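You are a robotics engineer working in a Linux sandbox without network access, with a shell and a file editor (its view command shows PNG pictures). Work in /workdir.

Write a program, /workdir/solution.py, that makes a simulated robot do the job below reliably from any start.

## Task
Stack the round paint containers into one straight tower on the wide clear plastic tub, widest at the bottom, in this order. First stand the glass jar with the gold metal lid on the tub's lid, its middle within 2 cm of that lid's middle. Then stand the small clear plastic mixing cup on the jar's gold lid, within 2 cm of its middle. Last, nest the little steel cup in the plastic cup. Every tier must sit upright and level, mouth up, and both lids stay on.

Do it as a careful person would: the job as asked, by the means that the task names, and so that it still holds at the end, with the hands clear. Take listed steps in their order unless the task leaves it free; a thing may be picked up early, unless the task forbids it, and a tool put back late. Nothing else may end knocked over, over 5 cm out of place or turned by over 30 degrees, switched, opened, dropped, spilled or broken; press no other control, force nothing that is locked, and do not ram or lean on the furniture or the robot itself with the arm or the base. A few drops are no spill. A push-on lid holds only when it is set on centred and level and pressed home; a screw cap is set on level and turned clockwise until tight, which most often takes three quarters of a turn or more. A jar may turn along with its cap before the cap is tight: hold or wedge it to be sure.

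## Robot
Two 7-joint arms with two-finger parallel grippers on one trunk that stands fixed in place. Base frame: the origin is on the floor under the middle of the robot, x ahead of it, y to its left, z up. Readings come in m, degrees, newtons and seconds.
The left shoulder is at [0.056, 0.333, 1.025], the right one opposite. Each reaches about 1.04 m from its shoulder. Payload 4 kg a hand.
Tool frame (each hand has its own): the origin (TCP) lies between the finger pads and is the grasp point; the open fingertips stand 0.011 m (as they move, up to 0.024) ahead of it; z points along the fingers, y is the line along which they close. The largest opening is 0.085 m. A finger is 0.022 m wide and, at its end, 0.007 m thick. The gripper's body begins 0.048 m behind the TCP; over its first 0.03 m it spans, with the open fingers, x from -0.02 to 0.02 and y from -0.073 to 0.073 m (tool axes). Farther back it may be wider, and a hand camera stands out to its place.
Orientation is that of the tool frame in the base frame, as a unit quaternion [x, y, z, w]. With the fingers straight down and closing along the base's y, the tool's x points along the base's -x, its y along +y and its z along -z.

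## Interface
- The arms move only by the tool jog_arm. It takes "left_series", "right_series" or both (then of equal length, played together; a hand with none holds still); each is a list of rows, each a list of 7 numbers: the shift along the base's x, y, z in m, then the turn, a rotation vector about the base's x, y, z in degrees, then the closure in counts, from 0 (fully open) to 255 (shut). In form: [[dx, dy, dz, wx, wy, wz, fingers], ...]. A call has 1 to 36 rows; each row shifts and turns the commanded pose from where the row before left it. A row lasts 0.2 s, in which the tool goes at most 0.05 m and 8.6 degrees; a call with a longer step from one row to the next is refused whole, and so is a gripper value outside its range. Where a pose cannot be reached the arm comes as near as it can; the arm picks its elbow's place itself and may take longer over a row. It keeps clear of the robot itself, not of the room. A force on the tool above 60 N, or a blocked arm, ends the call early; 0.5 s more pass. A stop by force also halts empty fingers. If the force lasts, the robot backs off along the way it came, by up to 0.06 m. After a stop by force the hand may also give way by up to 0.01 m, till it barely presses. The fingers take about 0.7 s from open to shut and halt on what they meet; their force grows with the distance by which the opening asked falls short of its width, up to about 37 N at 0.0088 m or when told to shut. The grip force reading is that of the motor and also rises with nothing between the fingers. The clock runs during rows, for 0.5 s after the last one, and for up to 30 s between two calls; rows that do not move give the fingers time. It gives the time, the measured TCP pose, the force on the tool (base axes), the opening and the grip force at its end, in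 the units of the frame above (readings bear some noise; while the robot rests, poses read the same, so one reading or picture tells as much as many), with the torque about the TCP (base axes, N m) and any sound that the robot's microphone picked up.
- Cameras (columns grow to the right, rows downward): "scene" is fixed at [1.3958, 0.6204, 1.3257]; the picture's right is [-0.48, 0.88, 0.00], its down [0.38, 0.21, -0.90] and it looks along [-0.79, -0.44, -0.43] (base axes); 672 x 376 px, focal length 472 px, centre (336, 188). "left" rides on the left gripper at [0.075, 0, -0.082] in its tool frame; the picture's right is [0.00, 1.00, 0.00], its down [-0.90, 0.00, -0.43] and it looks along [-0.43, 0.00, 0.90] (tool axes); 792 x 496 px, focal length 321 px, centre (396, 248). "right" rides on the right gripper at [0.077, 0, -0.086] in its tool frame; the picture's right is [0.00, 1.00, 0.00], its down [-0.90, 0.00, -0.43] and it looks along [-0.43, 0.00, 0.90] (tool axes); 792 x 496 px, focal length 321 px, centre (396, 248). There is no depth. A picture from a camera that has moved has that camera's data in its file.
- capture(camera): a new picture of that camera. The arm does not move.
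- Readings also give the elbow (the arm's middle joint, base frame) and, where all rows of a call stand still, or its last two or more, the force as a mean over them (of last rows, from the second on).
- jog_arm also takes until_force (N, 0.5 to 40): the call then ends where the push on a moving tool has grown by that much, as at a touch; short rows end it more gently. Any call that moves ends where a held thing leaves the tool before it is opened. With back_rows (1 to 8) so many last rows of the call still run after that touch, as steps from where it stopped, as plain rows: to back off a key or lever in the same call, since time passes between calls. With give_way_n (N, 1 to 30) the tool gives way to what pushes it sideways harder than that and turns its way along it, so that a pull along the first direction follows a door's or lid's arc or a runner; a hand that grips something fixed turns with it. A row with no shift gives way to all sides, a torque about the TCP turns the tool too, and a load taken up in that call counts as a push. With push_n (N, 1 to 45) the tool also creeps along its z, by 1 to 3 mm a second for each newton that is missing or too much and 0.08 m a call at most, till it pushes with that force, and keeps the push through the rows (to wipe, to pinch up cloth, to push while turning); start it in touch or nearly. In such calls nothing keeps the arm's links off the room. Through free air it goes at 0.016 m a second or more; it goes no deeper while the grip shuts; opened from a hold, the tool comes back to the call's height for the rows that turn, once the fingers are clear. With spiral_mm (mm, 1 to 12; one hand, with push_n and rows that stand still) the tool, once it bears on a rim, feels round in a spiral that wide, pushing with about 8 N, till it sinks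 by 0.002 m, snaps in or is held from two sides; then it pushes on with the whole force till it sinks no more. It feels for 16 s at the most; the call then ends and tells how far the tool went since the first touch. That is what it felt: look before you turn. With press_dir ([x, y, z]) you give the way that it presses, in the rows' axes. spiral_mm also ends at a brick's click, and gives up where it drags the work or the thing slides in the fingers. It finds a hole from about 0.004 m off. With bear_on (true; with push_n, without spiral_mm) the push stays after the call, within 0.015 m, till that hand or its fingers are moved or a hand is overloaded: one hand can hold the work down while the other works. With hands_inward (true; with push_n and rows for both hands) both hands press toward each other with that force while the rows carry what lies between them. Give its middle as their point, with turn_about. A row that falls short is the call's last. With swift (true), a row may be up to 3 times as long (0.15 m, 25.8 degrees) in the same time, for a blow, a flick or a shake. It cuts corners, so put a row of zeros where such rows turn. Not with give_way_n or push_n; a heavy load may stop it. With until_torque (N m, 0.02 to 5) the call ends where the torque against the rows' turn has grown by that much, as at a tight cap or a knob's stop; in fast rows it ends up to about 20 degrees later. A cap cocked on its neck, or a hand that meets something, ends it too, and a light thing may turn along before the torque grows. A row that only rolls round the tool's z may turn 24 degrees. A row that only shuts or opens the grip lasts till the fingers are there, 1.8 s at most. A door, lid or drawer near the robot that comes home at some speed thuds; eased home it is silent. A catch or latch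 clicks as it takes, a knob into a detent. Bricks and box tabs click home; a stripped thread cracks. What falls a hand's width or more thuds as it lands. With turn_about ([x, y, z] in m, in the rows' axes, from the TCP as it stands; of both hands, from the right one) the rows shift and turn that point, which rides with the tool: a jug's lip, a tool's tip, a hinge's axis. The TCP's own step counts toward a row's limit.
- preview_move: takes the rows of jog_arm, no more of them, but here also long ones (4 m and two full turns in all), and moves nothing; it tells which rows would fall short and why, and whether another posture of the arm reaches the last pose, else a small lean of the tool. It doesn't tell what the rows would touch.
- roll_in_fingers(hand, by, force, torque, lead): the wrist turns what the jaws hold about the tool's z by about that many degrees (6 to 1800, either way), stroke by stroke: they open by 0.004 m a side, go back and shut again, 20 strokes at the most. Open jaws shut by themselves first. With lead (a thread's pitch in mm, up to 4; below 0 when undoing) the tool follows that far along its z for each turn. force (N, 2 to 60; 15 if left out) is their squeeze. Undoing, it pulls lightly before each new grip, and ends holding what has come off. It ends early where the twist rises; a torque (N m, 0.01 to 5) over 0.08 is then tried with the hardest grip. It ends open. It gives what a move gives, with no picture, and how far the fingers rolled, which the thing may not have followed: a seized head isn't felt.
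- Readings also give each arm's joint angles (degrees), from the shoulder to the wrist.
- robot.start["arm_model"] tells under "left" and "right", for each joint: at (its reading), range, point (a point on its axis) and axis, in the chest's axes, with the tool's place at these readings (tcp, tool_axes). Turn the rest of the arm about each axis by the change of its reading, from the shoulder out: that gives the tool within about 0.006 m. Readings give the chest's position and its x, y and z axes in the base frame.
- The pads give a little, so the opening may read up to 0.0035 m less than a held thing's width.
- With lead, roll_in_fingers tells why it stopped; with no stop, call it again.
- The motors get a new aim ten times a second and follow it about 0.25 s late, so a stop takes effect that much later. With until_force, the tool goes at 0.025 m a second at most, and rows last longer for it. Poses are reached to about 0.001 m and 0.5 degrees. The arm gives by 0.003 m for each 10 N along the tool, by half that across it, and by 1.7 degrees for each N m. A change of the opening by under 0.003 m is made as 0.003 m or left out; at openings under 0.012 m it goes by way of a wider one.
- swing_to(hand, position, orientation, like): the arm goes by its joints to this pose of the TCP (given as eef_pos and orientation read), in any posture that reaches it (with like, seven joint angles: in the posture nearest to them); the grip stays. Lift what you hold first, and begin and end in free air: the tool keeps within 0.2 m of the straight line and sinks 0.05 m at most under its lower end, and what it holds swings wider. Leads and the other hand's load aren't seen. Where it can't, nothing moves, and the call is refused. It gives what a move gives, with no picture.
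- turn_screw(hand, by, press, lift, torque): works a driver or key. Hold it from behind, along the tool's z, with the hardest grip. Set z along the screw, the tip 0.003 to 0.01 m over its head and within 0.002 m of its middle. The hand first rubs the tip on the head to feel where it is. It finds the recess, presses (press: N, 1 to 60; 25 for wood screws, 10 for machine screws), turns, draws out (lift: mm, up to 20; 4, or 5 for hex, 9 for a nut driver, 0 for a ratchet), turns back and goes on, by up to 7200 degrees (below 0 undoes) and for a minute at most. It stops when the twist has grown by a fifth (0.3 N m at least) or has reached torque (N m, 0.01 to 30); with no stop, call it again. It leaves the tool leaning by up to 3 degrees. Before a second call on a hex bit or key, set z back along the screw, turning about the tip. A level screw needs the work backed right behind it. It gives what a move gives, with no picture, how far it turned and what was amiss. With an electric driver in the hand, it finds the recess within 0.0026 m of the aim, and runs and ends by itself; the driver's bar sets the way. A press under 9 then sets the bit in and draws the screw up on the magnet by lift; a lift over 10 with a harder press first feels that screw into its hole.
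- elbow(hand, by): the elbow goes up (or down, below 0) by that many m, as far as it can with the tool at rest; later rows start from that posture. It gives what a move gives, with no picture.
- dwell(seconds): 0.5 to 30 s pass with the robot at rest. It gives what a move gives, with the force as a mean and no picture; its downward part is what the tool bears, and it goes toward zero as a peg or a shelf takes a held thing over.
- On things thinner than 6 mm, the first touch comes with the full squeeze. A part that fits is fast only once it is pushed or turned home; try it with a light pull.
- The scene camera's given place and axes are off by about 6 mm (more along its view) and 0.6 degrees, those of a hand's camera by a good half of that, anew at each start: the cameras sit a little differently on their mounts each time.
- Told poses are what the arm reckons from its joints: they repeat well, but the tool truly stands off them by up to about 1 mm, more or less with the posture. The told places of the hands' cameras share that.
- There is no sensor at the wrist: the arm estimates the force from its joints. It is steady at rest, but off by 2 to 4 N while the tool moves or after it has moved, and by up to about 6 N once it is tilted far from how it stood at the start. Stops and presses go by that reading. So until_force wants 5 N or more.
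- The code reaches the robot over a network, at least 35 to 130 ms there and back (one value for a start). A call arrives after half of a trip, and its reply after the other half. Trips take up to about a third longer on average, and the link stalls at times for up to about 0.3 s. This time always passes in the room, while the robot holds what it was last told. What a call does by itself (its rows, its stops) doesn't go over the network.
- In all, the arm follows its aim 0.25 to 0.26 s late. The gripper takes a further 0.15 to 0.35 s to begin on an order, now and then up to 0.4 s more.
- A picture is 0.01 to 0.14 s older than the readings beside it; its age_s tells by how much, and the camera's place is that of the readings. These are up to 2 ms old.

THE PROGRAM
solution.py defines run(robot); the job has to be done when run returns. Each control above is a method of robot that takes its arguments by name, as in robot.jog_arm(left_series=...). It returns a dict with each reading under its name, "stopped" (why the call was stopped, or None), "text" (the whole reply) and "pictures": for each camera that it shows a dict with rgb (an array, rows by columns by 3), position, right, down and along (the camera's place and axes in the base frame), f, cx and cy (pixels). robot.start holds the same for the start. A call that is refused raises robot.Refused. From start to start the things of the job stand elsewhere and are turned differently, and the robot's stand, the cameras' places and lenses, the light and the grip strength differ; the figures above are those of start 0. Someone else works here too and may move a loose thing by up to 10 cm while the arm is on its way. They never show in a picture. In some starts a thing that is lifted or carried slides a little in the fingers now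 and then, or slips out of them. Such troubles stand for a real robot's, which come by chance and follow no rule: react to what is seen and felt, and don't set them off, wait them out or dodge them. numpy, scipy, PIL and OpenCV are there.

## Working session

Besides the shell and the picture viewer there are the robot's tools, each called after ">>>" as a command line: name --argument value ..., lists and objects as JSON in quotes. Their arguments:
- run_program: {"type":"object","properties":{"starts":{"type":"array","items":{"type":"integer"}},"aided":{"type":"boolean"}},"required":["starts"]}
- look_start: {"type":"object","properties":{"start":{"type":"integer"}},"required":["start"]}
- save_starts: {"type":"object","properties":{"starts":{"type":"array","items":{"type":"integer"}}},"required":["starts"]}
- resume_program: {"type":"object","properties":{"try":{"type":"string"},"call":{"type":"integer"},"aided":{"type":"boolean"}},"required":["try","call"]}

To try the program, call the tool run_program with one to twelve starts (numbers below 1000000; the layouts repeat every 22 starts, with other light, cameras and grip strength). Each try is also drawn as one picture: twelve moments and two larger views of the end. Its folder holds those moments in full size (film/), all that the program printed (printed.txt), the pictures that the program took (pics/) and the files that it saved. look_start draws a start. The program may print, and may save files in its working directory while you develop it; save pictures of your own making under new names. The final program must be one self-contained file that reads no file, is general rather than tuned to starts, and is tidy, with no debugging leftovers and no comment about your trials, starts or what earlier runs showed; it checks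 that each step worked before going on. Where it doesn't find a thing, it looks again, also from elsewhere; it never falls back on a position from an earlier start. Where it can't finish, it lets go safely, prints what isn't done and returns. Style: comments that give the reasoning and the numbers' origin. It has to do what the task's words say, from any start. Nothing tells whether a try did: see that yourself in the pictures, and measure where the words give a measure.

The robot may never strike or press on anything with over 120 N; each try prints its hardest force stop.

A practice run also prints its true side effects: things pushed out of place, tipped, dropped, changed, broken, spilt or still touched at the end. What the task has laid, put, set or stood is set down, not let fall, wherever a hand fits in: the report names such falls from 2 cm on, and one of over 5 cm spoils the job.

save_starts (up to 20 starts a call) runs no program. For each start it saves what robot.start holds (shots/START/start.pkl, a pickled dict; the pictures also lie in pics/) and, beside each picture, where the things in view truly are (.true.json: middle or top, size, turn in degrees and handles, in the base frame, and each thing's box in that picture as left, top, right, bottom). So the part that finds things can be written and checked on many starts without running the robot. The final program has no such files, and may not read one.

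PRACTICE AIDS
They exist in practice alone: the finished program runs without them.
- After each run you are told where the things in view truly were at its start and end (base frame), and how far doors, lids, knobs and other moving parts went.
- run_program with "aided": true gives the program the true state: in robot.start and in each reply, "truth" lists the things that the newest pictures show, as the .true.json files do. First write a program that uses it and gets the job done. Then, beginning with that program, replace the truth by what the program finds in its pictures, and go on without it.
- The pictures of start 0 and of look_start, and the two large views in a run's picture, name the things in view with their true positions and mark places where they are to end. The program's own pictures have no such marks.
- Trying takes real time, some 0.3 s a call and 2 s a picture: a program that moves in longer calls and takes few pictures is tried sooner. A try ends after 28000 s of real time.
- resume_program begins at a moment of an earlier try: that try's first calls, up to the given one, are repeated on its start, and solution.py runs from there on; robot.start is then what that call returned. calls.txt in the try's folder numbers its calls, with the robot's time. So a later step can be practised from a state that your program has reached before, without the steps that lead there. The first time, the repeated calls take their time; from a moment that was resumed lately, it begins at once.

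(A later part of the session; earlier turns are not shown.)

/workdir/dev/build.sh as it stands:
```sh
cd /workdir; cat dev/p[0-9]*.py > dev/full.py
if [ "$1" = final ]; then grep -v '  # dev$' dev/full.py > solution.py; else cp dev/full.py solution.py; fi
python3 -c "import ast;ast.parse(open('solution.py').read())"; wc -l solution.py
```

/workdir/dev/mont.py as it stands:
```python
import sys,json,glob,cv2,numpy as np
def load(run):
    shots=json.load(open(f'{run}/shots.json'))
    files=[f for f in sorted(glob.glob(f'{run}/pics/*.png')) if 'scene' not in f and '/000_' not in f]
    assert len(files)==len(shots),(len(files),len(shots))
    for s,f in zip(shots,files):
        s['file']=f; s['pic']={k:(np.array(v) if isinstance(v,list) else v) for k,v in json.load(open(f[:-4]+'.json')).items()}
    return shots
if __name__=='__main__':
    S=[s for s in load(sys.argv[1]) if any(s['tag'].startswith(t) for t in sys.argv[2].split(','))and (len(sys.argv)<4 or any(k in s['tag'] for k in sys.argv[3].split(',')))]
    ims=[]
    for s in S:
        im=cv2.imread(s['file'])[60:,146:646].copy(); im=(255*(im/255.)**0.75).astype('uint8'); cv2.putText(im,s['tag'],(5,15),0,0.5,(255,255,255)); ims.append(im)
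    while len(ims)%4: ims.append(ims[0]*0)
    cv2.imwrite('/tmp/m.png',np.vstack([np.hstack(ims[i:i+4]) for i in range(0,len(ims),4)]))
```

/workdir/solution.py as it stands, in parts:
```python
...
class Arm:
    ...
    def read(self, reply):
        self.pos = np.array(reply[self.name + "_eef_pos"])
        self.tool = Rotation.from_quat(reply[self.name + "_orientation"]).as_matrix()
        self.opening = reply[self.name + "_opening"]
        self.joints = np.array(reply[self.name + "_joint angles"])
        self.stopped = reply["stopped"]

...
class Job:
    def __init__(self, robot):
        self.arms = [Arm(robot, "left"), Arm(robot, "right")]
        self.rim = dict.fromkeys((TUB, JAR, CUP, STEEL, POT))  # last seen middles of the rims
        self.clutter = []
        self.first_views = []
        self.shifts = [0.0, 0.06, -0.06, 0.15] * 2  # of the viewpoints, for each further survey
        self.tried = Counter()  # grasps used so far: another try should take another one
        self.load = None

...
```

>>> run_program --starts '[110,111,112,113,114,115,116,117,118,119,120,121]'

```text
start 110: the program ran to its end; ended at 182 s after 95 calls; force stops 0; side effects: none; picture: runs/027_start110/film.png
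truly, at the start (base frame, m): waste paint jar middle [0.616, 0.068, 0.85], turned -111.0 degrees; rinsing tub's lid middle [0.764, 0.06, 0.887], turned -65.0 degrees; plastic mixing cup middle [0.606, 0.447, 0.821], turned 132.0 degrees; waste jar's lid middle [0.616, 0.068, 0.897], turned -111.0 degrees; small steel mixing cup middle [1.001, 0.207, 0.81], turned 122.0 degrees
truly, at the end (base frame, m): waste paint jar middle [0.763, 0.061, 0.938], turned -107.0 degrees; rinsing tub's lid middle [0.764, 0.06, 0.887], turned -65.0 degrees; plastic mixing cup middle [0.763, 0.063, 1.012], turned 100.0 degrees; waste jar's lid middle [0.763, 0.061, 0.985], turned -107.0 degrees; small steel mixing cup middle [0.762, 0.062, 1.02], turned 100.0 degrees

start 111: the program ran to its end; ended at 211 s after 101 calls; force stops 0; side effects: none; picture: runs/027_start111/film.png
truly, at the start (base frame, m): waste paint jar middle [0.652, -0.165, 0.85], turned -90.0 degrees; rinsing tub's lid middle [0.632, 0.093, 0.887], turned 1.0 degrees; plastic mixing cup middle [0.822, 0.07, 0.821], turned 9.0 degrees; waste jar's lid middle [0.652, -0.165, 0.897], turned -90.0 degrees; small steel mixing cup middle [0.828, -0.028, 0.81], turned 178.0 degrees
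truly, at the end (base frame, m): rinsing tub's lid middle [0.632, 0.093, 0.887], turned 1.0 degrees; plastic mixing cup middle [0.63, 0.093, 1.012], turned 22.0 degrees; waste jar's lid middle [0.631, 0.094, 0.985], turned -72.0 degrees; small steel mixing cup middle [0.63, 0.093, 1.02], turned 166.0 degrees; sponge middle [0.8, -0.44, 0.816]
truly, parts that move: pressure regulator knob turns from 0 (shut) to 300 (open) degrees: 120 at the start, 120 to 120 on the way, 120 at the end

start 112: the program ran to its end; ended at 196 s after 103 calls; force stops 0; side effects: none; picture: runs/027_start112/film.png
truly, at the start (base frame, m): waste paint jar middle [0.81, -0.359, 0.85], turned 100.0 degrees; rinsing tub's lid middle [0.701, -0.002, 0.887], turned -18.0 degrees; plastic mixing cup middle [0.578, -0.097, 0.821], turned 61.0 degrees; waste jar's lid middle [0.81, -0.359, 0.897], turned 100.0 degrees; small steel mixing cup middle [0.627, 0.111, 0.81], turned -9.0 degrees
truly, at the end (base frame, m): waste paint jar middle [0.7, -0.003, 0.938], turned 129.0 degrees; rinsing tub's lid middle [0.701, -0.002, 0.887], turned -18.0 degrees; plastic mixing cup middle [0.699, -0.002, 1.012], turned 62.0 degrees; waste jar's lid middle [0.7, -0.003, 0.985], turned 129.0 degrees; small steel mixing cup middle [0.699, -0.003, 1.02], turned -46.0 degrees

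start 113: the program ran to its end; ended at 175 s after 93 calls; force stops 0; side effects: none; picture: runs/027_start113/film.png
truly, at the start (base frame, m): waste paint jar middle [0.81, -0.239, 0.85], turned -25.0 degrees; rinsing tub's lid middle [0.719, -0.002, 0.887], turned 81.0 degrees; plastic mixing cup middle [0.596, 0.101, 0.821], turned -33.0 degrees; waste jar's lid middle [0.81, -0.239, 0.897], turned -25.0 degrees; small steel mixing cup middle [0.676, -0.102, 0.81], turned 87.0 degrees; rinsing tub middle [0.719, -0.002, 0.843], turned 81.0 degrees
truly, at the end (base frame, m): waste paint jar middle [0.718, -0.003, 0.938], turned -5.0 degrees; rinsing tub's lid middle [0.719, -0.002, 0.887], turned 81.0 degrees; plastic mixing cup middle [0.716, 0.0, 1.012], turned -44.0 degrees; waste jar's lid middle [0.718, -0.003, 0.985], turned -5.0 degrees; small steel mixing cup middle [0.716, 0.0, 1.019], turned 64.0 degrees
truly, parts that move: pressure regulator knob turns from 0 (shut) to 300 (open) degrees: 120 at the start, 120 to 120 on the way, 120 at the end

start 114: the program ran to its end; ended at 187 s after 101 calls; force stops 0; side effects: none; picture: runs/027_start114/film.png
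truly, at the start (base frame, m): waste paint jar middle [0.72, -0.179, 0.85], turned -31.0 degrees; rinsing tub's lid middle [0.624, 0.088, 0.887], turned -43.0 degrees; plastic mixing cup middle [0.724, 0.225, 0.821], turned -152.0 degrees; waste jar's lid middle [0.72, -0.179, 0.897], turned -31.0 degrees; small steel mixing cup middle [0.94, 0.118, 0.81], turned 138.0 degrees; rinsing tub middle [0.624, 0.088, 0.843], turned -43.0 degrees
truly, at the end (base frame, m): waste paint jar middle [0.623, 0.087, 0.938], turned -8.0 degrees; rinsing tub's lid middle [0.624, 0.088, 0.887], turned -43.0 degrees; plastic mixing cup middle [0.622, 0.086, 1.012], turned -167.0 degrees; waste jar's lid middle [0.623, 0.087, 0.985], turned -8.0 degrees; small steel mixing cup middle [0.621, 0.086, 1.02], turned 121.0 degrees

start 115: the program ran to its end; ended at 201 s after 112 calls; force stops 0; side effects: none; picture: runs/027_start115/film.png
truly, at the start (base frame, m): waste paint jar middle [0.465, -0.314, 0.85], turned 143.0 degrees; rinsing tub's lid middle [0.523, -0.048, 0.887], turned -97.0 degrees; plastic mixing cup middle [0.574, 0.071, 0.821], turned 156.0 degrees; waste jar's lid middle [0.465, -0.314, 0.897], turned 143.0 degrees; small steel mixing cup middle [0.847, 0.177, 0.81], turned -31.0 degrees; rinsing tub middle [0.523, -0.048, 0.843], turned -97.0 degrees; china pot of red paint middle [0.74, -0.14, 0.815], turned -90.0 degrees
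truly, at the end (base frame, m): waste paint jar middle [0.528, -0.051, 0.938], turned 166.0 degrees; rinsing tub's lid middle [0.523, -0.048, 0.887], turned -97.0 degrees; plastic mixing cup middle [0.529, -0.051, 1.012], turned -140.0 degrees; waste jar's lid middle [0.528, -0.051, 0.985], turned 166.0 degrees; small steel mixing cup middle [0.529, -0.051, 1.02], turned -68.0 degrees; sponge middle [0.75, -0.49, 0.816]; sanding block middle [0.755, 0.64, 0.815], turned -78.0 degrees
truly, parts that move: airbrush trigger slides from 0 (shut) to 2 (open) mm: -0 at the start, -0 to -0 on the way, -0 at the end

start 116: the program ran to its end; ended at 193 s after 98 calls; force stops 0; side effects: none; picture: runs/027_start116/film.png
truly, at the start (base frame, m): waste paint jar middle [0.746, -0.108, 0.85], turned -158.0 degrees; rinsing tub's lid middle [0.735, 0.033, 0.887], turned -59.0 degrees; plastic mixing cup middle [0.716, 0.279, 0.821], turned -76.0 degrees; waste jar's lid middle [0.746, -0.108, 0.897], turned -158.0 degrees; small steel mixing cup middle [0.79, 0.184, 0.81], turned -79.0 degrees
truly, at the end (base frame, m): waste paint jar middle [0.735, 0.032, 0.938], turned -157.0 degrees; rinsing tub's lid middle [0.735, 0.033, 0.887], turned -59.0 degrees; plastic mixing cup middle [0.734, 0.032, 1.012], turned -103.0 degrees; waste jar's lid middle [0.735, 0.032, 0.985], turned -157.0 degrees; small steel mixing cup middle [0.734, 0.032, 1.02], turned -103.0 degrees

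start 117: the program ran to its end; ended at 198 s after 105 calls; force stops 0; side effects: none; picture: runs/027_start117/film.png
truly, at the start (base frame, m): waste paint jar middle [0.679, -0.239, 0.85], turned -37.0 degrees; rinsing tub's lid middle [0.708, 0.177, 0.887], turned 147.0 degrees; plastic mixing cup middle [0.776, 0.489, 0.821], turned 141.0 degrees; waste jar's lid middle [0.679, -0.239, 0.897], turned -37.0 degrees; small steel mixing cup middle [0.711, 0.328, 0.81], turned -131.0 degrees; rinsing tub middle [0.708, 0.177, 0.843], turned 147.0 degrees
truly, at the end (base frame, m): waste paint jar middle [0.707, 0.177, 0.938], turned -8.0 degrees; rinsing tub's lid middle [0.708, 0.177, 0.887], turned 147.0 degrees; plastic mixing cup middle [0.708, 0.176, 1.012], turned 117.0 degrees; waste jar's lid middle [0.707, 0.177, 0.985], turned -8.0 degrees; small steel mixing cup middle [0.708, 0.176, 1.02], turned -135.0 degrees

start 118: the program ran to its end; ended at 203 s after 105 calls; force stops 0; side effects: none; picture: runs/027_start118/film.png
truly, at the start (base frame, m): waste paint jar middle [0.47, -0.061, 0.85], turned -7.0 degrees; rinsing tub's lid middle [0.515, 0.047, 0.887], turned -87.0 degrees; plastic mixing cup middle [0.662, 0.276, 0.821], turned -84.0 degrees; waste jar's lid middle [0.47, -0.061, 0.897], turned -7.0 degrees; small steel mixing cup middle [0.845, 0.19, 0.81], turned 15.0 degrees; rinsing tub middle [0.515, 0.047, 0.843], turned -87.0 degrees
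truly, at the end (base frame, m): waste paint jar middle [0.515, 0.048, 0.938], turned -11.0 degrees; rinsing tub's lid middle [0.515, 0.047, 0.887], turned -87.0 degrees; plastic mixing cup middle [0.515, 0.047, 1.012], turned -110.0 degrees; waste jar's lid middle [0.515, 0.048, 0.985], turned -11.0 degrees; small steel mixing cup middle [0.515, 0.046, 1.02], turned -2.0 degrees; sponge middle [0.75, -0.49, 0.816]; sanding block middle [0.755, 0.64, 0.815], turned -78.0 degrees
truly, parts that move: airbrush trigger slides from 0 (shut) to 2 (open) mm: -0 at the start, -0 to -0 on the way, -0 at the end; airbrush's paint lever turns from 0 (shut) to 22 (open) degrees: -0 at the start, -0 to -0 on the way, -0 at the end

start 119: the program ran to its end; ended at 192 s after 104 calls; force stops 0; side effects: none; picture: runs/027_start119/film.png
truly, at the start (base frame, m): waste paint jar middle [0.767, -0.247, 0.85], turned 118.0 degrees; rinsing tub's lid middle [0.639, 0.033, 0.887], turned 92.0 degrees; plastic mixing cup middle [0.526, 0.348, 0.821], turned 124.0 degrees; waste jar's lid middle [0.767, -0.247, 0.897], turned 118.0 degrees; small steel mixing cup middle [0.565, 0.135, 0.81], turned -93.0 degrees
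truly, at the end (base frame, m): waste paint jar middle [0.638, 0.033, 0.938], turned 141.0 degrees; rinsing tub's lid middle [0.639, 0.033, 0.887], turned 92.0 degrees; plastic mixing cup middle [0.638, 0.033, 1.012], turned 96.0 degrees; waste jar's lid middle [0.638, 0.033, 0.985], turned 141.0 degrees; small steel mixing cup middle [0.637, 0.033, 1.02], turned -84.0 degrees

start 120: the program ran to its end; ended at 198 s after 100 calls; force stops 0; side effects: none; picture: runs/027_start120/film.png
truly, at the start (base frame, m): waste paint jar middle [0.703, -0.39, 0.85], turned -160.0 degrees; rinsing tub's lid middle [0.714, -0.006, 0.887], turned -20.0 degrees; plastic mixing cup middle [0.769, 0.289, 0.821], turned 176.0 degrees; waste jar's lid middle [0.703, -0.39, 0.897], turned -160.0 degrees; small steel mixing cup middle [0.942, -0.25, 0.81], turned -171.0 degrees; rinsing tub middle [0.714, -0.006, 0.843], turned -20.0 degrees
truly, at the end (base frame, m): waste paint jar middle [0.713, -0.006, 0.938], turned -128.0 degrees; rinsing tub's lid middle [0.714, -0.006, 0.887], turned -20.0 degrees; plastic mixing cup middle [0.711, -0.01, 1.012], turned 153.0 degrees; waste jar's lid middle [0.713, -0.006, 0.985], turned -128.0 degrees; small steel mixing cup middle [0.712, -0.01, 1.024], turned 171.0 degrees

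start 121: the program ran to its end; ended at 620 s after 232 calls; force stops 0; side effects: waste jar/cap on the floor; waste jar broken; waste jar/cap was pushed out of place; waste jar was dropped, not set down; picture: runs/027_start121/film.png
truly, at the start (base frame, m): waste paint jar middle [0.688, -0.1, 0.85], turned 67.0 degrees; rinsing tub's lid middle [0.548, 0.001, 0.887], turned -25.0 degrees; plastic mixing cup middle [0.726, 0.109, 0.821], turned 169.0 degrees; waste jar's lid middle [0.688, -0.1, 0.897], turned 67.0 degrees; small steel mixing cup middle [0.725, 0.234, 0.81], turned -10.0 degrees; rinsing tub middle [0.548, 0.001, 0.843], turned -25.0 degrees
truly, at the end (base frame, m): waste paint jar middle [8.465, -4.835, -59.956], turned 61.0 degrees; rinsing tub's lid middle [0.548, 0.008, 0.887], turned -24.0 degrees; plastic mixing cup middle [0.726, 0.109, 0.821], turned 169.0 degrees; waste jar's lid middle [0.144, -0.566, 0.008], turned -106.0 degrees; small steel mixing cup middle [0.725, 0.234, 0.81], turned -10.0 degrees; sponge middle [0.8, -0.49, 0.816]
the right arm's move ended early (stopped in row 7 (right hand): the held thing left the tool; the commanded pose is now the measured one); trying again
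the jar has fallen over
the right arm's move ended early (stopped in row 7 (right hand): the held thing left the tool; the commanded pose is now the measured one); trying again
the jar has fallen over
the right arm's move ended early (stopped in row 4 (right hand): the held thing left the tool; the commanded pose is now the measured one); trying again
the jar is not where it was seen; trying again
stopping: cannot find the jar
not done: the jar is not on the tub
not done: the plastic cup is not on the jar
not done: the steel cup is not on the plastic cup
```

View /workdir/runs/027_start121/film.png

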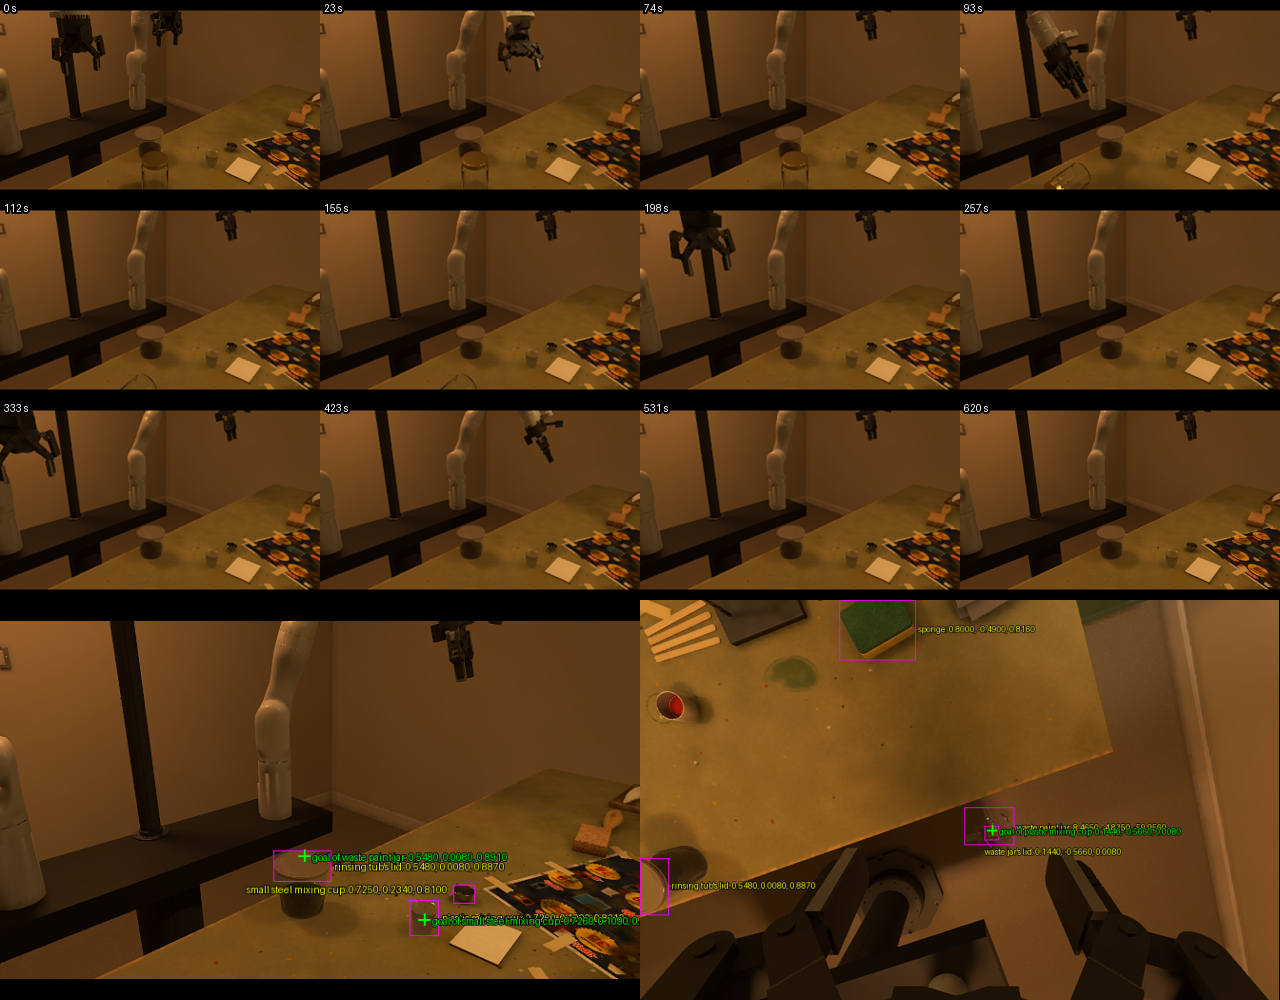

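```bash
cd /workdir && sed -n 1,140p runs/027_start121/calls.txt | cut -c1-200; ls runs/027_start121/pics | head -80 | tr '\n' ' '
```

```text
1 8.8 s swing_to
2 16.5 s swing_to
3 18.7 s jog_arm
4 18.8 s capture
5 21.0 s jog_arm
6 21.1 s capture
7 23.1 s jog_arm
8 23.2 s capture
9 25.6 s jog_arm
10 25.7 s capture
11 28.8 s jog_arm
12 30.9 s jog_arm
13 31.1 s capture
14 33.5 s jog_arm
15 33.6 s capture
16 35.8 s jog_arm
17 35.9 s capture
18 38.8 s jog_arm
19 38.9 s capture
20 42.6 s jog_arm
21 74.4 s jog_arm
22 78.0 s jog_arm
23 79.0 s jog_arm
24 79.1 s capture
25 80.3 s jog_arm
26 80.4 s capture
27 81.5 s jog_arm
28 84.5 s jog_arm
29 84.6 s capture
30 86.2 s jog_arm
31 87.6 s jog_arm
32 87.7 s capture
33 91.0 s jog_arm
34 92.9 s jog_arm
35 93.9 s jog_arm
36 97.5 s jog_arm
37 99.1 s jog_arm
38 101.3 s jog_arm
39 101.4 s capture
40 103.6 s jog_arm
41 103.7 s capture
42 105.7 s jog_arm
43 105.8 s capture
44 108.2 s jog_arm
45 108.3 s capture
46 111.5 s jog_arm
47 113.9 s jog_arm
48 114.0 s capture
49 116.3 s jog_arm
50 116.4 s capture
51 118.4 s jog_arm
52 118.5 s capture
53 121.0 s jog_arm
54 121.0 s capture
55 124.8 s jog_arm
56 154.9 s preview_move
57 156.7 s jog_arm
58 160.1 s jog_arm
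59 161.5 s jog_arm
60 161.6 s capture
61 162.8 s jog_arm
62 166.2 s jog_arm
63 167.8 s jog_arm
64 169.2 s jog_arm
65 171.2 s jog_arm
66 172.2 s jog_arm
67 173.2 s jog_arm
68 176.5 s jog_arm
69 178.1 s jog_arm
70 179.9 s jog_arm
71 180.0 s capture
72 182.2 s jog_arm
73 182.3 s capture
74 184.3 s jog_arm
75 184.4 s capture
76 186.8 s jog_arm
77 186.9 s capture
78 189.7 s jog_arm
79 191.5 s jog_arm
80 191.6 s capture
81 193.8 s jog_arm
82 193.9 s capture
83 195.9 s jog_arm
84 196.0 s capture
85 198.4 s jog_arm
86 198.5 s capture
87 201.1 s jog_arm
88 231.2 s preview_move
89 232.2 s jog_arm
90 235.2 s jog_arm
91 236.4 s jog_arm
92 236.5 s capture
93 238.0 s jog_arm
94 241.4 s jog_arm
95 242.8 s jog_arm
96 244.2 s jog_arm
97 246.8 s jog_arm
98 249.4 s jog_arm
99 250.6 s jog_arm
100 251.6 s jog_arm
101 252.6 s jog_arm
102 255.8 s jog_arm
103 257.4 s jog_arm
104 259.8 s jog_arm
105 259.9 s capture
106 262.1 s jog_arm
107 262.2 s capture
108 264.2 s jog_arm
109 264.3 s capture
110 267.0 s jog_arm
111 267.1 s capture
112 270.7 s jog_arm
113 273.1 s jog_arm
114 273.2 s capture
115 275.4 s jog_arm
116 275.5 s capture
117 277.5 s jog_arm
118 277.6 s capture
119 280.0 s jog_arm
120 280.1 s capture
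121 283.7 s jog_arm
122 315.4 s jog_arm
123 315.5 s capture
124 317.9 s jog_arm
125 317.9 s capture
126 320.0 s jog_arm
127 320.1 s capture
128 322.5 s jog_arm
129 322.6 s capture
130 324.9 s jog_arm
131 326.5 s jog_arm
132 326.6 s capture
133 328.8 s jog_arm
134 328.9 s capture
135 330.9 s jog_arm
136 331.0 s capture
137 333.4 s jog_arm
138 333.5 s capture
139 335.8 s jog_arm
140 367.9 s jog_arm
000_left.json 000_left.png 000_right.json 000_right.png 000_scene.json 000_scene.png 006_left.json 006_left.png 008_left.json 008_left.png 011_left.json 011_left.png 013_left.json 013_left.png 017_right.json 017_right.png 019_right.json 019_right.png 022_right.json 022_right.png 024_right.json 024_right.png 031_right.json 031_right.png 034_right.json 034_right.png 037_right.json 037_right.png 041_right.json 041_right.png 050_left.json 050_left.png 052_left.json 052_left.png 055_left.json 055_left.png 057_left.json 057_left.png 061_right.json 061_right.png 063_right.json 063_right.png 066_right.json 066_right.png 068_right.json 068_right.png 076_right.json 076_right.png 089_left.json 089_left.png 091_left.json 091_left.png 093_left.json 093_left.png 096_left.json 096_left.png 099_right.json 099_right.png 101_right.json 101_right.png 103_right.json 103_right.png 106_right.json 106_right.png 113_right.json 113_right.png 128_left.json 128_left.png 130_left.json 130_left.png 132_left.json 132_left.png 134_left.json 134_left.png 138_right.json 138_right.png 140_right.json 140_right.png 142_right.json 142_right.png 
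```

```bash
cd /workdir && sh dev/build.sh && python3 - <<'E'
s=open('/workdir/solution.py').read()
s=s.replace("self.shifts = [0.0, 0.06, -0.06, 0.15] * 2","self.shifts = [0.0, 0.06, -0.06]")
open('/workdir/solution.py','w').write(s)
E
```

```text
1108 solution.py
```

>>> run_program --starts '[121]' --aided true

```text
start 121: the program ran to its end; ended at 195 s after 105 calls; force stops 0; side effects: none; picture: runs/028_start121/film.png
truly, at the start (base frame, m): waste paint jar middle [0.688, -0.1, 0.85], turned 67.0 degrees; rinsing tub's lid middle [0.548, 0.001, 0.887], turned -25.0 degrees; plastic mixing cup middle [0.726, 0.109, 0.821], turned 169.0 degrees; waste jar's lid middle [0.688, -0.1, 0.897], turned 67.0 degrees; small steel mixing cup middle [0.725, 0.234, 0.81], turned -10.0 degrees; rinsing tub middle [0.548, 0.001, 0.843], turned -25.0 degrees
truly, at the end (base frame, m): waste paint jar middle [0.55, 0.002, 0.938], turned 85.0 degrees; rinsing tub's lid middle [0.548, 0.001, 0.887], turned -25.0 degrees; plastic mixing cup middle [0.549, 0.002, 1.012], turned 148.0 degrees; waste jar's lid middle [0.55, 0.002, 0.985], turned 85.0 degrees; small steel mixing cup middle [0.549, 0.002, 1.02], turned -32.0 degrees; sponge middle [0.8, -0.49, 0.816]
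[('plastic', 0), ('small s', 1)]
```

```bash
cd /workdir && python3 - <<'E'
from PIL import Image, ImageDraw
import json,glob
d='runs/027_start121/'
names=['037_right','041_right','066_right','076_right','103_right','113_right','138_right','142_right']
W,H=528,331
im=Image.new('RGB',(W*3,H*3))
for i,n in enumerate(names):
    a=Image.open(d+'pics/'+n+'.png').convert('RGB').resize((W,H)); ImageDraw.Draw(a).text((4,4),n)
    im.paste(a,((i%3)*W,(i//3)*H))
    j=json.load(open(d+'pics/'+n+'.json')); print(n,{k:j[k] for k in j if k in('position','along')})
im.save('/tmp/m121.png')
print(sorted(glob.glob(d+'film/*')))
E
grep -E "gf|PLAN" runs/028_start121/log.txt | sed -n 14,40p | cut -c1-170
```

```text
037_right {'position': [0.7096, -0.0913, 0.9856], 'along': [0.0729, 0.02, -0.9972]}
041_right {'position': [0.7095, -0.0907, 1.0161], 'along': [0.073, 0.0204, -0.9971]}
066_right {'position': [0.6435, -0.1438, 1.2141], 'along': [0.2773, 0.1868, -0.9425]}
076_right {'position': [0.7254, -0.3162, 0.9549], 'along': [-0.0795, 0.8252, -0.5592]}
103_right {'position': [0.6431, -0.2041, 1.2145], 'along': [0.2788, 0.1868, -0.942]}
113_right {'position': [0.7852, -0.2994, 1.0325], 'along': [0.08, -0.0156, -0.9967]}
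138_right {'position': [0.6195, -0.2732, 1.2127], 'along': [0.0646, -0.0506, -0.9967]}
142_right {'position': [0.6434, -0.0846, 1.2147], 'along': [0.2803, 0.1892, -0.9411]}
['runs/027_start121/film/00_0s.png', 'runs/027_start121/film/01_23s.png', 'runs/027_start121/film/02_74s.png', 'runs/027_start121/film/03_93s.png', 'runs/027_start121/film/04_112s.png', 'runs/027_start121/film/05_155s.png', 'runs/027_start121/film/06_198s.png', 'runs/027_start121/film/07_257s.png', 'runs/027_start121/film/08_333s.png', 'runs/027_start121/film/09_423s.png', 'runs/027_start121/film/10_531s.png', 'runs/027_start121/film/11_620s.png']
41.4 right [0.5197, -0.5201, 1.16] open 0.0852 gf 0.2 F [-0.2, -1.4, -0.1] J [-18, 14, 6, 71, -2, 79, 4] 
PLAN jar 0.0 right 30 20.2797
72.4 right [0.5193, -0.5197, 1.16] open 0.0852 gf 0.1 F [0.4, -0.8, -0.6] J [-18, 13, 6, 71, -2, 79, 4] 
76.0 right [0.6878, -0.0995, 0.9886] open 0.0852 gf 0.1 F [1.0, -1.5, -0.2] J [15, 32, -7, 80, 8, 37, -5] 
77.0 right [0.687, -0.0992, 0.9588] open 0.0852 gf 0.0 F [-1.0, -0.9, -0.2] J [15, 34, -7, 83, 8, 32, -6] 
78.4 right [0.6876, -0.0999, 0.9306] open 0.0852 gf 0.1 F [-1.1, -1.4, -0.1] J [16, 36, -6, 85, 8, 28, -6] 
79.5 right [0.6873, -0.0998, 0.9247] open 0.0852 gf 0.0 F [1.1, -0.8, 0.9] J [16, 36, -6, 86, 8, 27, -7] 
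82.5 right [0.6871, -0.1, 0.874] open 0.0852 gf 0.0 F [-0.3, -2.6, -0.9] J [17, 40, -4, 89, 9, 20, -8] 
84.3 right [0.6872, -0.1002, 0.874] open 0.0713 gf 23.3 F [0.3, -2.9, -0.3] J [17, 40, -4, 89, 9, 20, -8] 
85.7 right [0.6873, -0.0999, 0.9038] open 0.0713 gf 23.6 F [1.0, -0.7, -2.6] J [16, 38, -5, 87, 9, 24, -7] 
88.9 right [0.6871, -0.0999, 1.0399] open 0.0701 gf 23.8 F [1.2, -2.3, -2.3] J [15, 30, -8, 74, 6, 45, -4] 
91.1 right [0.4555, -0.0611, 1.04] open 0.0701 gf 24.5 F [1.3, -2.3, -1.1] J [19, 6, -16, 109, 4, 34, -4] 
92.3 right [0.4557, -0.0613, 0.9778] open 0.0701 gf 23.9 F [-1.2, 0.1, -0.4] J [22, 11, -14, 117, 9, 22, -9] 
94.6 right [0.4559, -0.0612, 0.9858] open 0.0701 gf 24.2 F [-0.1, -0.6, -1.8] J [21, 10, -14, 116, 9, 23, -8] 
96.8 right [0.5474, 0.0014, 0.9858] open 0.0701 gf 23.7 F [-0.1, -1.4, -1.6] J [25, 23, -12, 97, 12, 29, -10] 
101.5 right [0.5479, 0.0017, 0.9703] open 0.0701 gf 23.9 F [1.1, -1.2, 1.0] J [25, 24, -11, 98, 12, 27, -11] stopped in row 20 (right hand): the force on the tool changed
102.8 right [0.5478, 0.0017, 0.9703] open 0.0847 gf 0.1 F [1.0, -1.3, 0.6] J [25, 24, -11, 98, 12, 27, -11] 
104.8 right [0.5473, 0.001, 1.0364] open 0.0847 gf 0.1 F [0.8, -0.3, -0.2] J [24, 20, -14, 91, 9, 38, -8] 
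PLAN plastic cup 0.0 left 30 -18.4969
107.2 right [0.5476, 0.0017, 1.0451] open 0.0847 gf 0.1 F [0.5, -1.5, -0.5] J [24, 20, -14, 90, 9, 39, -8] 
111.2 right [0.5202, -0.5213, 1.1599] open 0.0847 gf 0.0 F [-0.1, -0.9, -0.3] J [-16, 14, 9, 71, -4, 79, 6] 
112.6 left [0.5201, 0.5205, 1.1601] open 0.0684 gf 0.1 F [1.0, 0.2, -1.3] J [-36, 15, -18, 70, 5, 79, -1] 
116.3 left [0.723, 0.1099, 1.0451] open 0.0684 gf 0.0 F [0.5, -0.5, 0.6] J [4, 36, -26, 66, 22, 50, -13] 
118.1 left [0.7225, 0.1098, 0.9023] open 0.0684 gf 0.2 F [-0.5, -0.3, 0.3] J [7, 43, -19, 80, 27, 29, -20] 
119.7 left [0.7224, 0.11, 0.8737] open 0.0684 gf 0.0 F [0.0, -1.6, -0.4] J [7, 45, -19, 82, 30, 26, -23] 
120.8 left [0.7228, 0.1107, 0.8685] open 0.0684 gf 0.0 F [1.1, 1.0, 0.7] J [7, 45, -18, 82, 30, 25, -23] 
122.8 left [0.7225, 0.1098, 0.8415] open 0.0684 gf 0.1 F [1.1, -0.1, 2.0] J [9, 47, -16, 83, 31, 21, -25] 
```

View /tmp/m121.png

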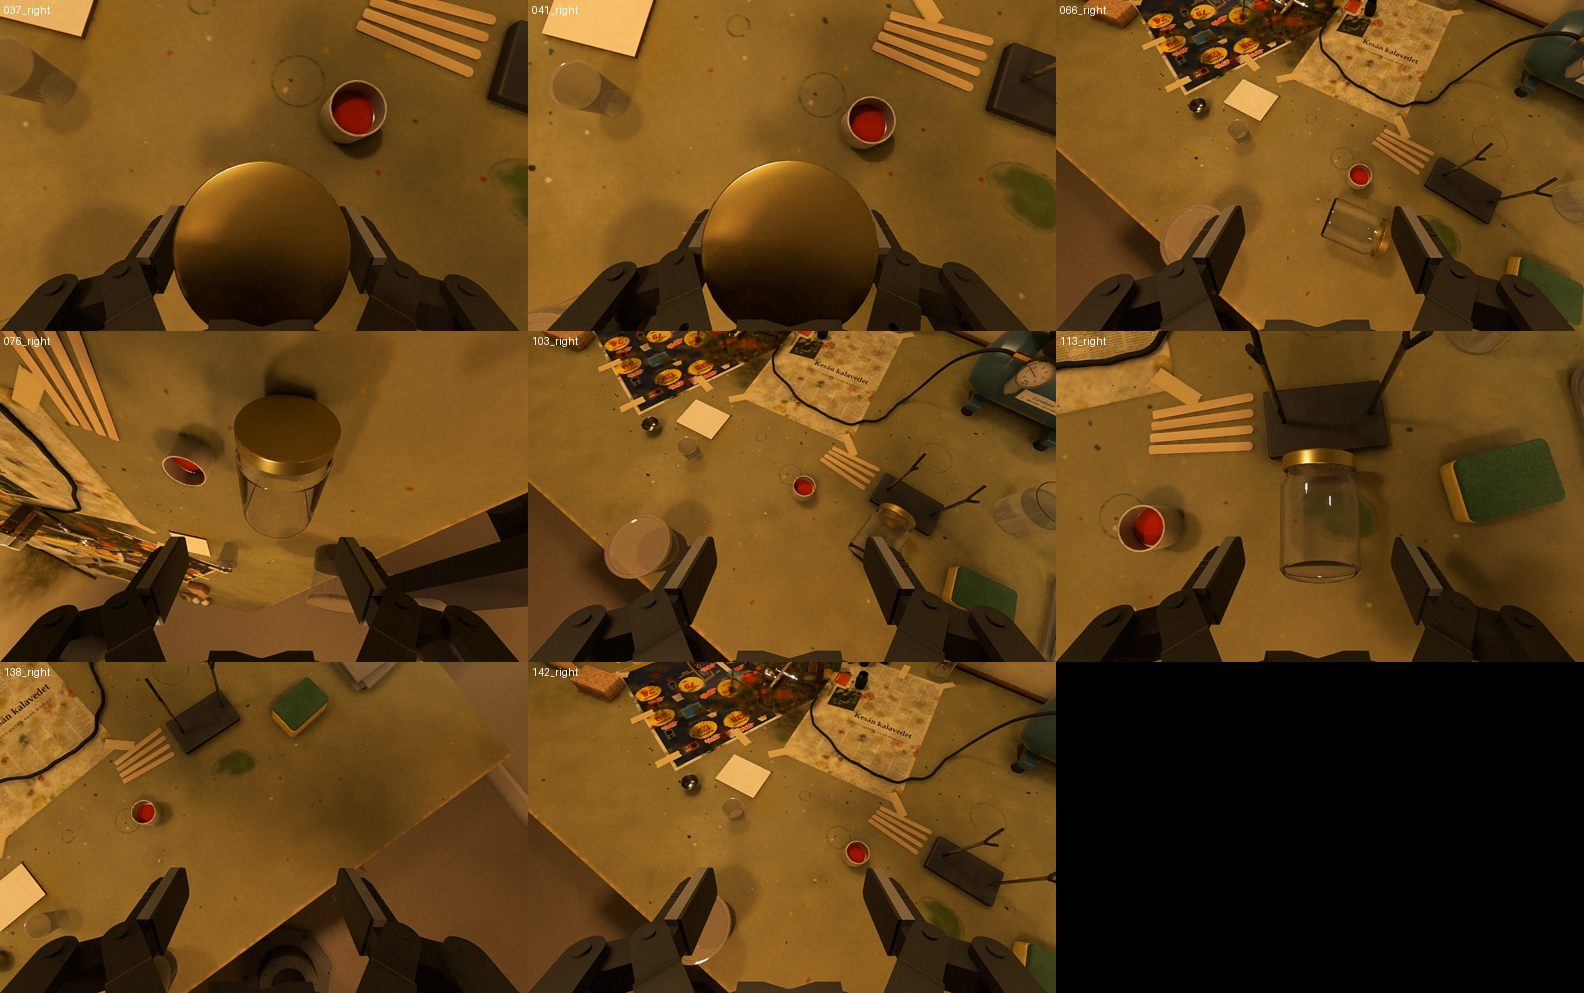

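```bash
cd /workdir && grep -l "left the tool" runs/*/printed.txt | tr '\n' ' '; echo; ls dev; ls runs | wc -l; ls runs | cut -d_ -f1 | sort | uniq -c | tr '\n' ' '
```

```text
runs/017_start26/printed.txt runs/017_start38/printed.txt runs/022_start54/printed.txt runs/023_start46/printed.txt runs/023_start47/printed.txt runs/023_start51/printed.txt runs/024_start54/printed.txt runs/026_start47/printed.txt runs/027_start121/printed.txt 
aided1.py
aided2.py
base1.py
build.sh
crops.py
crops2.py
data.py
ed.py
exp.sh
exp_t.py
final_v1.py
full.py
held.py
lying.py
m2.py
mont.py
off.py
p1_head.py
p2_vision.py
p3_motion.py
p4_job.py
slides.py
t_bare.py
t_fallen.py
t_lying.py
t_planf.py
vis.py
x_topple.py
119
      1 003      11 004       1 005       1 006       8 007       4 008       6 009       1 010       1 011       1 012       1 013       1 014       1 015       1 016      12 017       6 018      11 019       1 020       2 021      10 022       8 023       1 024      12 025       4 026      12 027       1 028 
```

```bash
cd /workdir && sed -n 1,60p dev/lib.py 2>/dev/null; ls runs/025_start85 runs/027_start110/pics | head -40 | tr '\n' ' '; cat runs/027_start110/pics/006_left.json
```

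```text
runs/025_start85: calls.txt film film.png log.txt pics printed.txt shots.json solution.py  runs/027_start110/pics: 000_left.json 000_left.png 000_right.json 000_right.png 000_scene.json 000_scene.png 006_left.json 006_left.png 008_left.json 008_left.png 011_left.json 011_left.png 013_left.json 013_left.png 017_right.json 017_right.png 019_right.json 019_right.png 022_right.json 022_right.png 024_right.json 024_right.png 032_left.json 032_left.png 034_left.json 034_left.png 038_left.json 038_left.png 041_left.json {"position": [0.6204, 0.3337, 1.2128], "right": [0.5713, -0.8208, -0.0003], "down": [-0.8185, -0.5696, -0.0748], "along": [0.0613, 0.043, -0.9972], "f": 321.1, "cx": 396.0, "cy": 248.0, "age_s": 0.014}
```

```bash
cd /workdir && cat dev/t_bare.py; cat dev/slides.py; cat dev/off.py | head -40; for r in 017_start26 017_start38 022_start54 024_start54 023_start46 023_start47 023_start51; do echo == $r; grep -B3 "left the tool" runs/$r/log.txt | grep -E "^[0-9]" | cut -c1-150; done
```

```text
from off import *
from scipy import ndimage
tiles=[]
for run in sys.argv[1:]:
    vs=views(run,range(8))
    step=0.004; P=sol.grid(sol.AREA,sol.BENCH,step)
    total=np.zeros(P.shape[:2]+(3,)); weight=np.zeros(P.shape[:2]); busy=np.zeros(P.shape[:2])
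    for v in vs:
        col=v.colours(P,cv2.GaussianBlur(v.rgb,(0,0),1.5))
        w=sol.shrink(v.visible(P),7)*v.trust(P)
        lg=cv2.GaussianBlur(np.log(col+25),(0,0),0.8)
        g=np.linalg.norm(np.gradient(lg,axis=(0,1)),axis=(0,3))
        busy+=w*g; weight+=w; total+=w[...,None]*col
    img=total/(weight[...,None]+1e-6); busy/=weight+1e-6
    print(run,np.percentile(busy[weight>0.2],[25,50,75]).round(4))
    ok=(weight>0.2)&(busy<0.03)
    room=ndimage.distance_transform_edt(np.pad(ok,1))[1:-1,1:-1]*step
    out=img.copy()*1.3; out[~ok]=out[~ok]*0.5+(100,0,0); out[room>0.05]=(0,200,0); out[room>0.065]=(0,0,255)
    tiles.append(np.hstack([img[::-1,::-1]*1.3,out[::-1,::-1]]))
rows=[np.hstack(tiles[i:i+2]) for i in range(0,len(tiles),2)]
cv2.imwrite('/tmp/m.png',np.vstack(rows)[...,::-1].clip(0,255).astype(np.uint8))
import sys,json,glob,numpy as np
N={"waste jar's lid":'jar',"plastic mixing cup":'cup',"small steel mixing cup":'steel'}
W={'jar':(0.066,0.076),'cup':(0.037,0.046),'steel':(0.032,0.0385)}
for r in sys.argv[1:]:
    try: S=json.load(open(r+'/shots.json'))
    except Exception: continue
    out={}
    for s in S:
        for t in s.get('truth') or []:
            k=N.get(t['name'])
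            if k and W[k][0]<s['opening']<W[k][1]:
                d=np.array(t['centre'])-s['pos']
                if np.linalg.norm(d)<0.05: out.setdefault(k,[]).append(f"{d[2]*1000:.0f}/{t['tilt']}")
    print(r[5:],' | '.join(k+' '+' '.join(v) for k,v in out.items()))
"""offline access to the built program and to saved views"""
import sys,os,types,numpy as np,cv2
sys.path.insert(0,'/workdir/dev')
from mont import load
def module():
    src=''.join(open(f'/workdir/dev/{f}').read() for f in sorted(os.listdir('/workdir/dev')) if f[0]=='p' and f[1].isdigit() and f.endswith('.py'))
    src='\n'.join(l for l in src.split('\n') if not l.endswith('  # dev') or ('log(' in l and 'fallen' in l))
    m=types.ModuleType('sol'); m.FOUND=[]; m.log=lambda *a: m.FOUND.append(a); exec(compile(src,'sol','exec'),m.__dict__); return m
sol=module()
def views(run,idx):
    S=load('/workdir/runs/'+run); out=[]
    mounts={s['cam']:np.array(s['mount']) for s in S}
    for i in idx:
        s=S[i]; p=dict(s['pic']); p['rgb']=cv2.imread(s['file'])[...,::-1]
        v=sol.View(p,np.array(s['pos']),np.array(s['rot']),s['opening'],mounts[s['cam']]); v.truth=s['truth']; v.tag=s['tag']; out.append(v)
    return out
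def truth(vs,name):
    for v in vs:
        for t in v.truth or []:
            if t['name']==name: return t
== 017_start26
84.3 right [0.7202, -0.1782, 0.9019] open 0.0717 gf 24.6 F [-0.7, 2.2, -1.1] J [28, 40, 25, 86, -35, 29, 28] 
87.0 right [0.7201, -0.1782, 0.9884] open 0.0504 gf 0.0 F [-1.7, 2.9, 0.1] J [30, 35, 30, 79, -29, 41, 21] stopped in row 5 (right hand): the held thi
== 017_start38
87.7 right [0.8036, -0.2019, 0.9046] open 0.0718 gf 28.8 F [-0.4, 2.6, -2.9] J [21, 46, 21, 80, -44, 20, 36] 
90.9 right [0.8042, -0.2015, 1.0098] open 0.05 gf 0.1 F [-1.6, -1.6, 1.2] J [26, 40, 32, 72, -39, 35, 26] stopped in row 6 (right hand): the held thin
== 022_start54
291.2 right [0.7363, -0.5559, 0.904] open 0.0705 gf 40.0 F [-1.1, -0.5, -2.5] J [-10, 43, 15, 77, -21, 31, 16] 
293.4 right [0.7363, -0.555, 0.9995] open 0.0504 gf 0.0 F [0.4, -0.5, -0.6] J [-9, 38, 18, 69, -18, 44, 12] stopped in row 5 (right hand): the held th
== 024_start54
86.1 right [0.702, -0.3896, 1.0402] open 0.0705 gf 40.2 F [1.9, -0.1, -4.2] J [-5, 26, 0, 80, 0, 43, 1] 
88.4 right [0.6255, -0.1051, 1.0399] open 0.0501 gf 0.0 F [0.2, 0.3, -0.3] J [16, 22, -7, 87, 5, 40, -3] stopped in row 10 (right hand): the held thin
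== 023_start46
463.2 left [0.6566, 0.3934, 0.8712] open 0.0408 gf 19.3 F [-0.1, 0.5, 0.2] J [-6, 33, 0, 109, 6, 1, -6] 
466.7 left [0.6556, 0.393, 1.0547] open 0.0348 gf 0.1 F [0.5, -0.7, 1.1] J [-12, 18, -8, 93, 6, 33, -4] stopped in row 9 (left hand): the held thing l
== 023_start47
239.3 left [0.6102, 0.1787, 0.8271] open 0.0403 gf 12.1 F [-0.1, -1.5, 2.0] J [-24, 52, -31, 95, -32, 33, -73] 
240.6 left [0.6102, 0.1793, 0.8569] open 0.0403 gf 12.5 F [0.2, -0.3, 1.1] J [-24, 49, -31, 94, -31, 36, -76] 
243.2 left [0.6103, 0.1789, 1.0681] open 0.0403 gf 12.4 F [-1.2, -1.9, 0.9] J [-22, 31, -28, 79, -28, 63, -95] 
248.6 left [0.665, 0.2522, 1.0679] open 0.0364 gf 0.0 F [-1.7, 1.7, -0.6] J [-17, 20, -33, 95, 27, 29, -23] stopped in row 23 (left hand): the held th
454.1 left [0.6205, 0.0152, 0.8239] open 0.0599 gf 0.1 F [-0.5, -0.2, 0.1] J [26, 53, -20, 116, 144, 57, -156] 
455.8 left [0.6213, 0.0148, 0.8271] open 0.0305 gf 8.5 F [-2.6, -0.3, 3.3] J [26, 53, -20, 116, 144, 57, -156] 
456.8 left [0.62, 0.0145, 0.8471] open 0.0311 gf 0.1 F [-1.5, 0.8, -0.4] J [25, 50, -20, 116, 142, 55, -154] stopped in row 3 (left hand): the held th
638.7 left [0.6312, 0.0113, 0.8239] open 0.0599 gf 0.1 F [-0.9, 1.1, 1.3] J [21, 59, -34, 110, 133, 68, -144] 
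640.4 left [0.6313, 0.0112, 0.825] open 0.0333 gf 17.8 F [-1.6, 2.6, 3.5] J [21, 59, -34, 110, 133, 68, -144] 
641.3 left [0.6306, 0.0111, 0.844] open 0.0375 gf 0.0 F [-1.7, 0.3, 1.7] J [20, 57, -35, 110, 131, 66, -143] stopped in row 3 (left hand): the held th
728.8 right [0.6392, 0.0106, 0.8262] open 0.0288 gf 5.0 F [2.1, 1.6, 3.1] J [29, 64, -37, 92, 113, 77, -138] 
729.7 left [0.5177, 0.5184, 1.1592] open 0.0851 gf 0.1 F [-1.7, 1.6, 0.6] J [-62, 25, -66, 70, 28, 84, -18] 
730.8 right [0.6393, 0.0101, 0.8721] open 0.0308 gf 0.1 F [4.3, 0.0, 0.9] J [28, 59, -38, 93, 109, 76, -134] stopped in row 3 (right hand): the held t
805.3 left [0.6444, 0.0066, 0.8714] open 0.0605 gf 0.0 F [-2.8, 0.8, 0.1] J [18, 54, -38, 107, 127, 64, -136] 
808.0 left [0.6444, 0.0068, 0.8236] open 0.0605 gf 0.0 F [-3.1, 0.6, 2.3] J [19, 61, -36, 107, 132, 67, -140] 
810.1 left [0.6446, 0.0069, 0.8234] open 0.0339 gf 1.4 F [-0.1, 1.4, 1.4] J [19, 61, -36, 107, 132, 67, -140] stopped in row 2 (left hand): the held t
902.6 right [0.6512, 0.0106, 0.8721] open 0.0605 gf 0.1 F [3.9, 0.5, 2.5] J [44, 53, -10, 92, 97, 56, -137] 
905.3 right [0.6508, 0.01, 0.8244] open 0.0605 gf 0.0 F [2.1, -0.1, 1.9] J [44, 58, -8, 91, 101, 56, -143] 
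907.3 right [0.65, 0.0107, 0.8266] open 0.03 gf 7.6 F [1.7, -0.2, 2.2] J [44, 58, -9, 92, 101, 56, -143] stopped in row 2 (right hand): the held thing
1006.1 left [0.6546, 0.0095, 0.8243] open 0.0605 gf 0.0 F [-3.4, 1.0, -1.5] J [22, 56, -25, 108, 138, 58, -148] 
1007.9 left [0.6541, 0.0092, 0.8268] open 0.0316 gf 10.2 F [-3.3, 0.1, 0.6] J [22, 56, -25, 108, 138, 58, -148] 
1009.0 left [0.6542, 0.0096, 0.853] open 0.0277 gf 0.0 F [-2.8, 1.2, -1.4] J [22, 53, -26, 109, 135, 56, -145] stopped in row 4 (left hand): the held 
1084.4 right [0.6562, 0.0092, 0.8231] open 0.0605 gf 0.0 F [1.3, 0.5, 2.7] J [31, 63, -31, 90, 111, 72, -137] 
1086.2 right [0.6554, 0.0097, 0.8258] open 0.0311 gf 9.1 F [0.2, 0.1, 3.5] J [31, 63, -31, 90, 110, 72, -137] 
1087.3 right [0.6556, 0.0095, 0.8497] open 0.0311 gf 0.0 F [2.2, 0.6, -0.3] J [30, 60, -33, 90, 109, 72, -135] stopped in row 4 (right hand): the held
1163.8 left [0.6586, 0.0088, 0.8244] open 0.0605 gf 0.1 F [-3.3, 1.7, -0.3] J [15, 59, -34, 108, 141, 61, -141] 
1165.2 left [0.6584, 0.0085, 0.8268] open 0.03 gf 8.3 F [-4.5, 1.8, 3.3] J [15, 59, -34, 108, 141, 61, -141] 
1166.3 left [0.6583, 0.0092, 0.8514] open 0.0308 gf 0.1 F [-1.5, 0.9, -0.5] J [15, 56, -35, 109, 138, 58, -139] stopped in row 4 (left hand): the held
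1242.4 right [0.6604, 0.0076, 0.8725] open 0.0605 gf 0.0 F [2.8, 0.3, 1.3] J [26, 59, -37, 92, 111, 72, -131] 
1245.3 right [0.6611, 0.0077, 0.8238] open 0.0605 gf 0.0 F [1.6, 2.4, 1.7] J [27, 64, -35, 92, 115, 72, -136] 
1247.3 right [0.6614, 0.0079, 0.8238] open 0.0308 gf 0.0 F [2.6, 2.1, 1.1] J [27, 64, -35, 92, 115, 73, -137] stopped in row 2 (right hand): the held 
1354.3 left [0.6689, 0.0049, 0.8238] open 0.0599 gf 0.0 F [-3.1, 0.1, 2.7] J [19, 62, -37, 102, 131, 67, -138] 
1356.2 left [0.6688, 0.0049, 0.8252] open 0.0328 gf 18.9 F [-2.8, 1.2, 3.7] J [19, 62, -37, 102, 131, 67, -138] 
1357.7 left [0.6688, 0.0049, 0.8542] open 0.0308 gf 0.0 F [-1.7, 1.0, -1.0] J [18, 58, -38, 102, 128, 65, -135] stopped in row 4 (left hand): the held
1436.0 right [0.6579, 0.0172, 0.8248] open 0.0605 gf 0.1 F [2.8, 0.1, 4.4] J [47, 62, -8, 77, 85, 64, -134] 
1437.8 right [0.6576, 0.0173, 0.8253] open 0.0328 gf 19.3 F [2.6, 0.0, 6.4] J [47, 62, -8, 77, 85, 64, -134] 
1439.3 right [0.6577, 0.0177, 0.8553] open 0.0384 gf 1.4 F [2.7, -1.0, 1.6] J [47, 59, -9, 77, 83, 64, -131] stopped in row 4 (right hand): the held t
== 023_start51
536.7 right [0.6904, -0.0036, 0.8279] open 0.0399 gf 15.3 F [0.5, 0.2, -0.6] J [13, 57, -30, 64, 34, 47, -17] 
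538.1 right [0.6904, -0.0033, 0.8586] open 0.0399 gf 16.3 F [0.1, 0.4, -0.2] J [13, 55, -31, 62, 33, 51, -16] 
540.7 right [0.6902, -0.0026, 1.0692] open 0.0399 gf 15.8 F [-0.8, -1.3, -0.2] J [18, 49, -33, 34, 26, 82, -6] 
543.8 right [0.6541, -0.1968, 1.0688] open 0.036 gf 0.1 F [0.6, -0.7, -0.8] J [-12, 49, -54, 42, 21, 93, 66] stopped in row 12 (right hand): the held 
```

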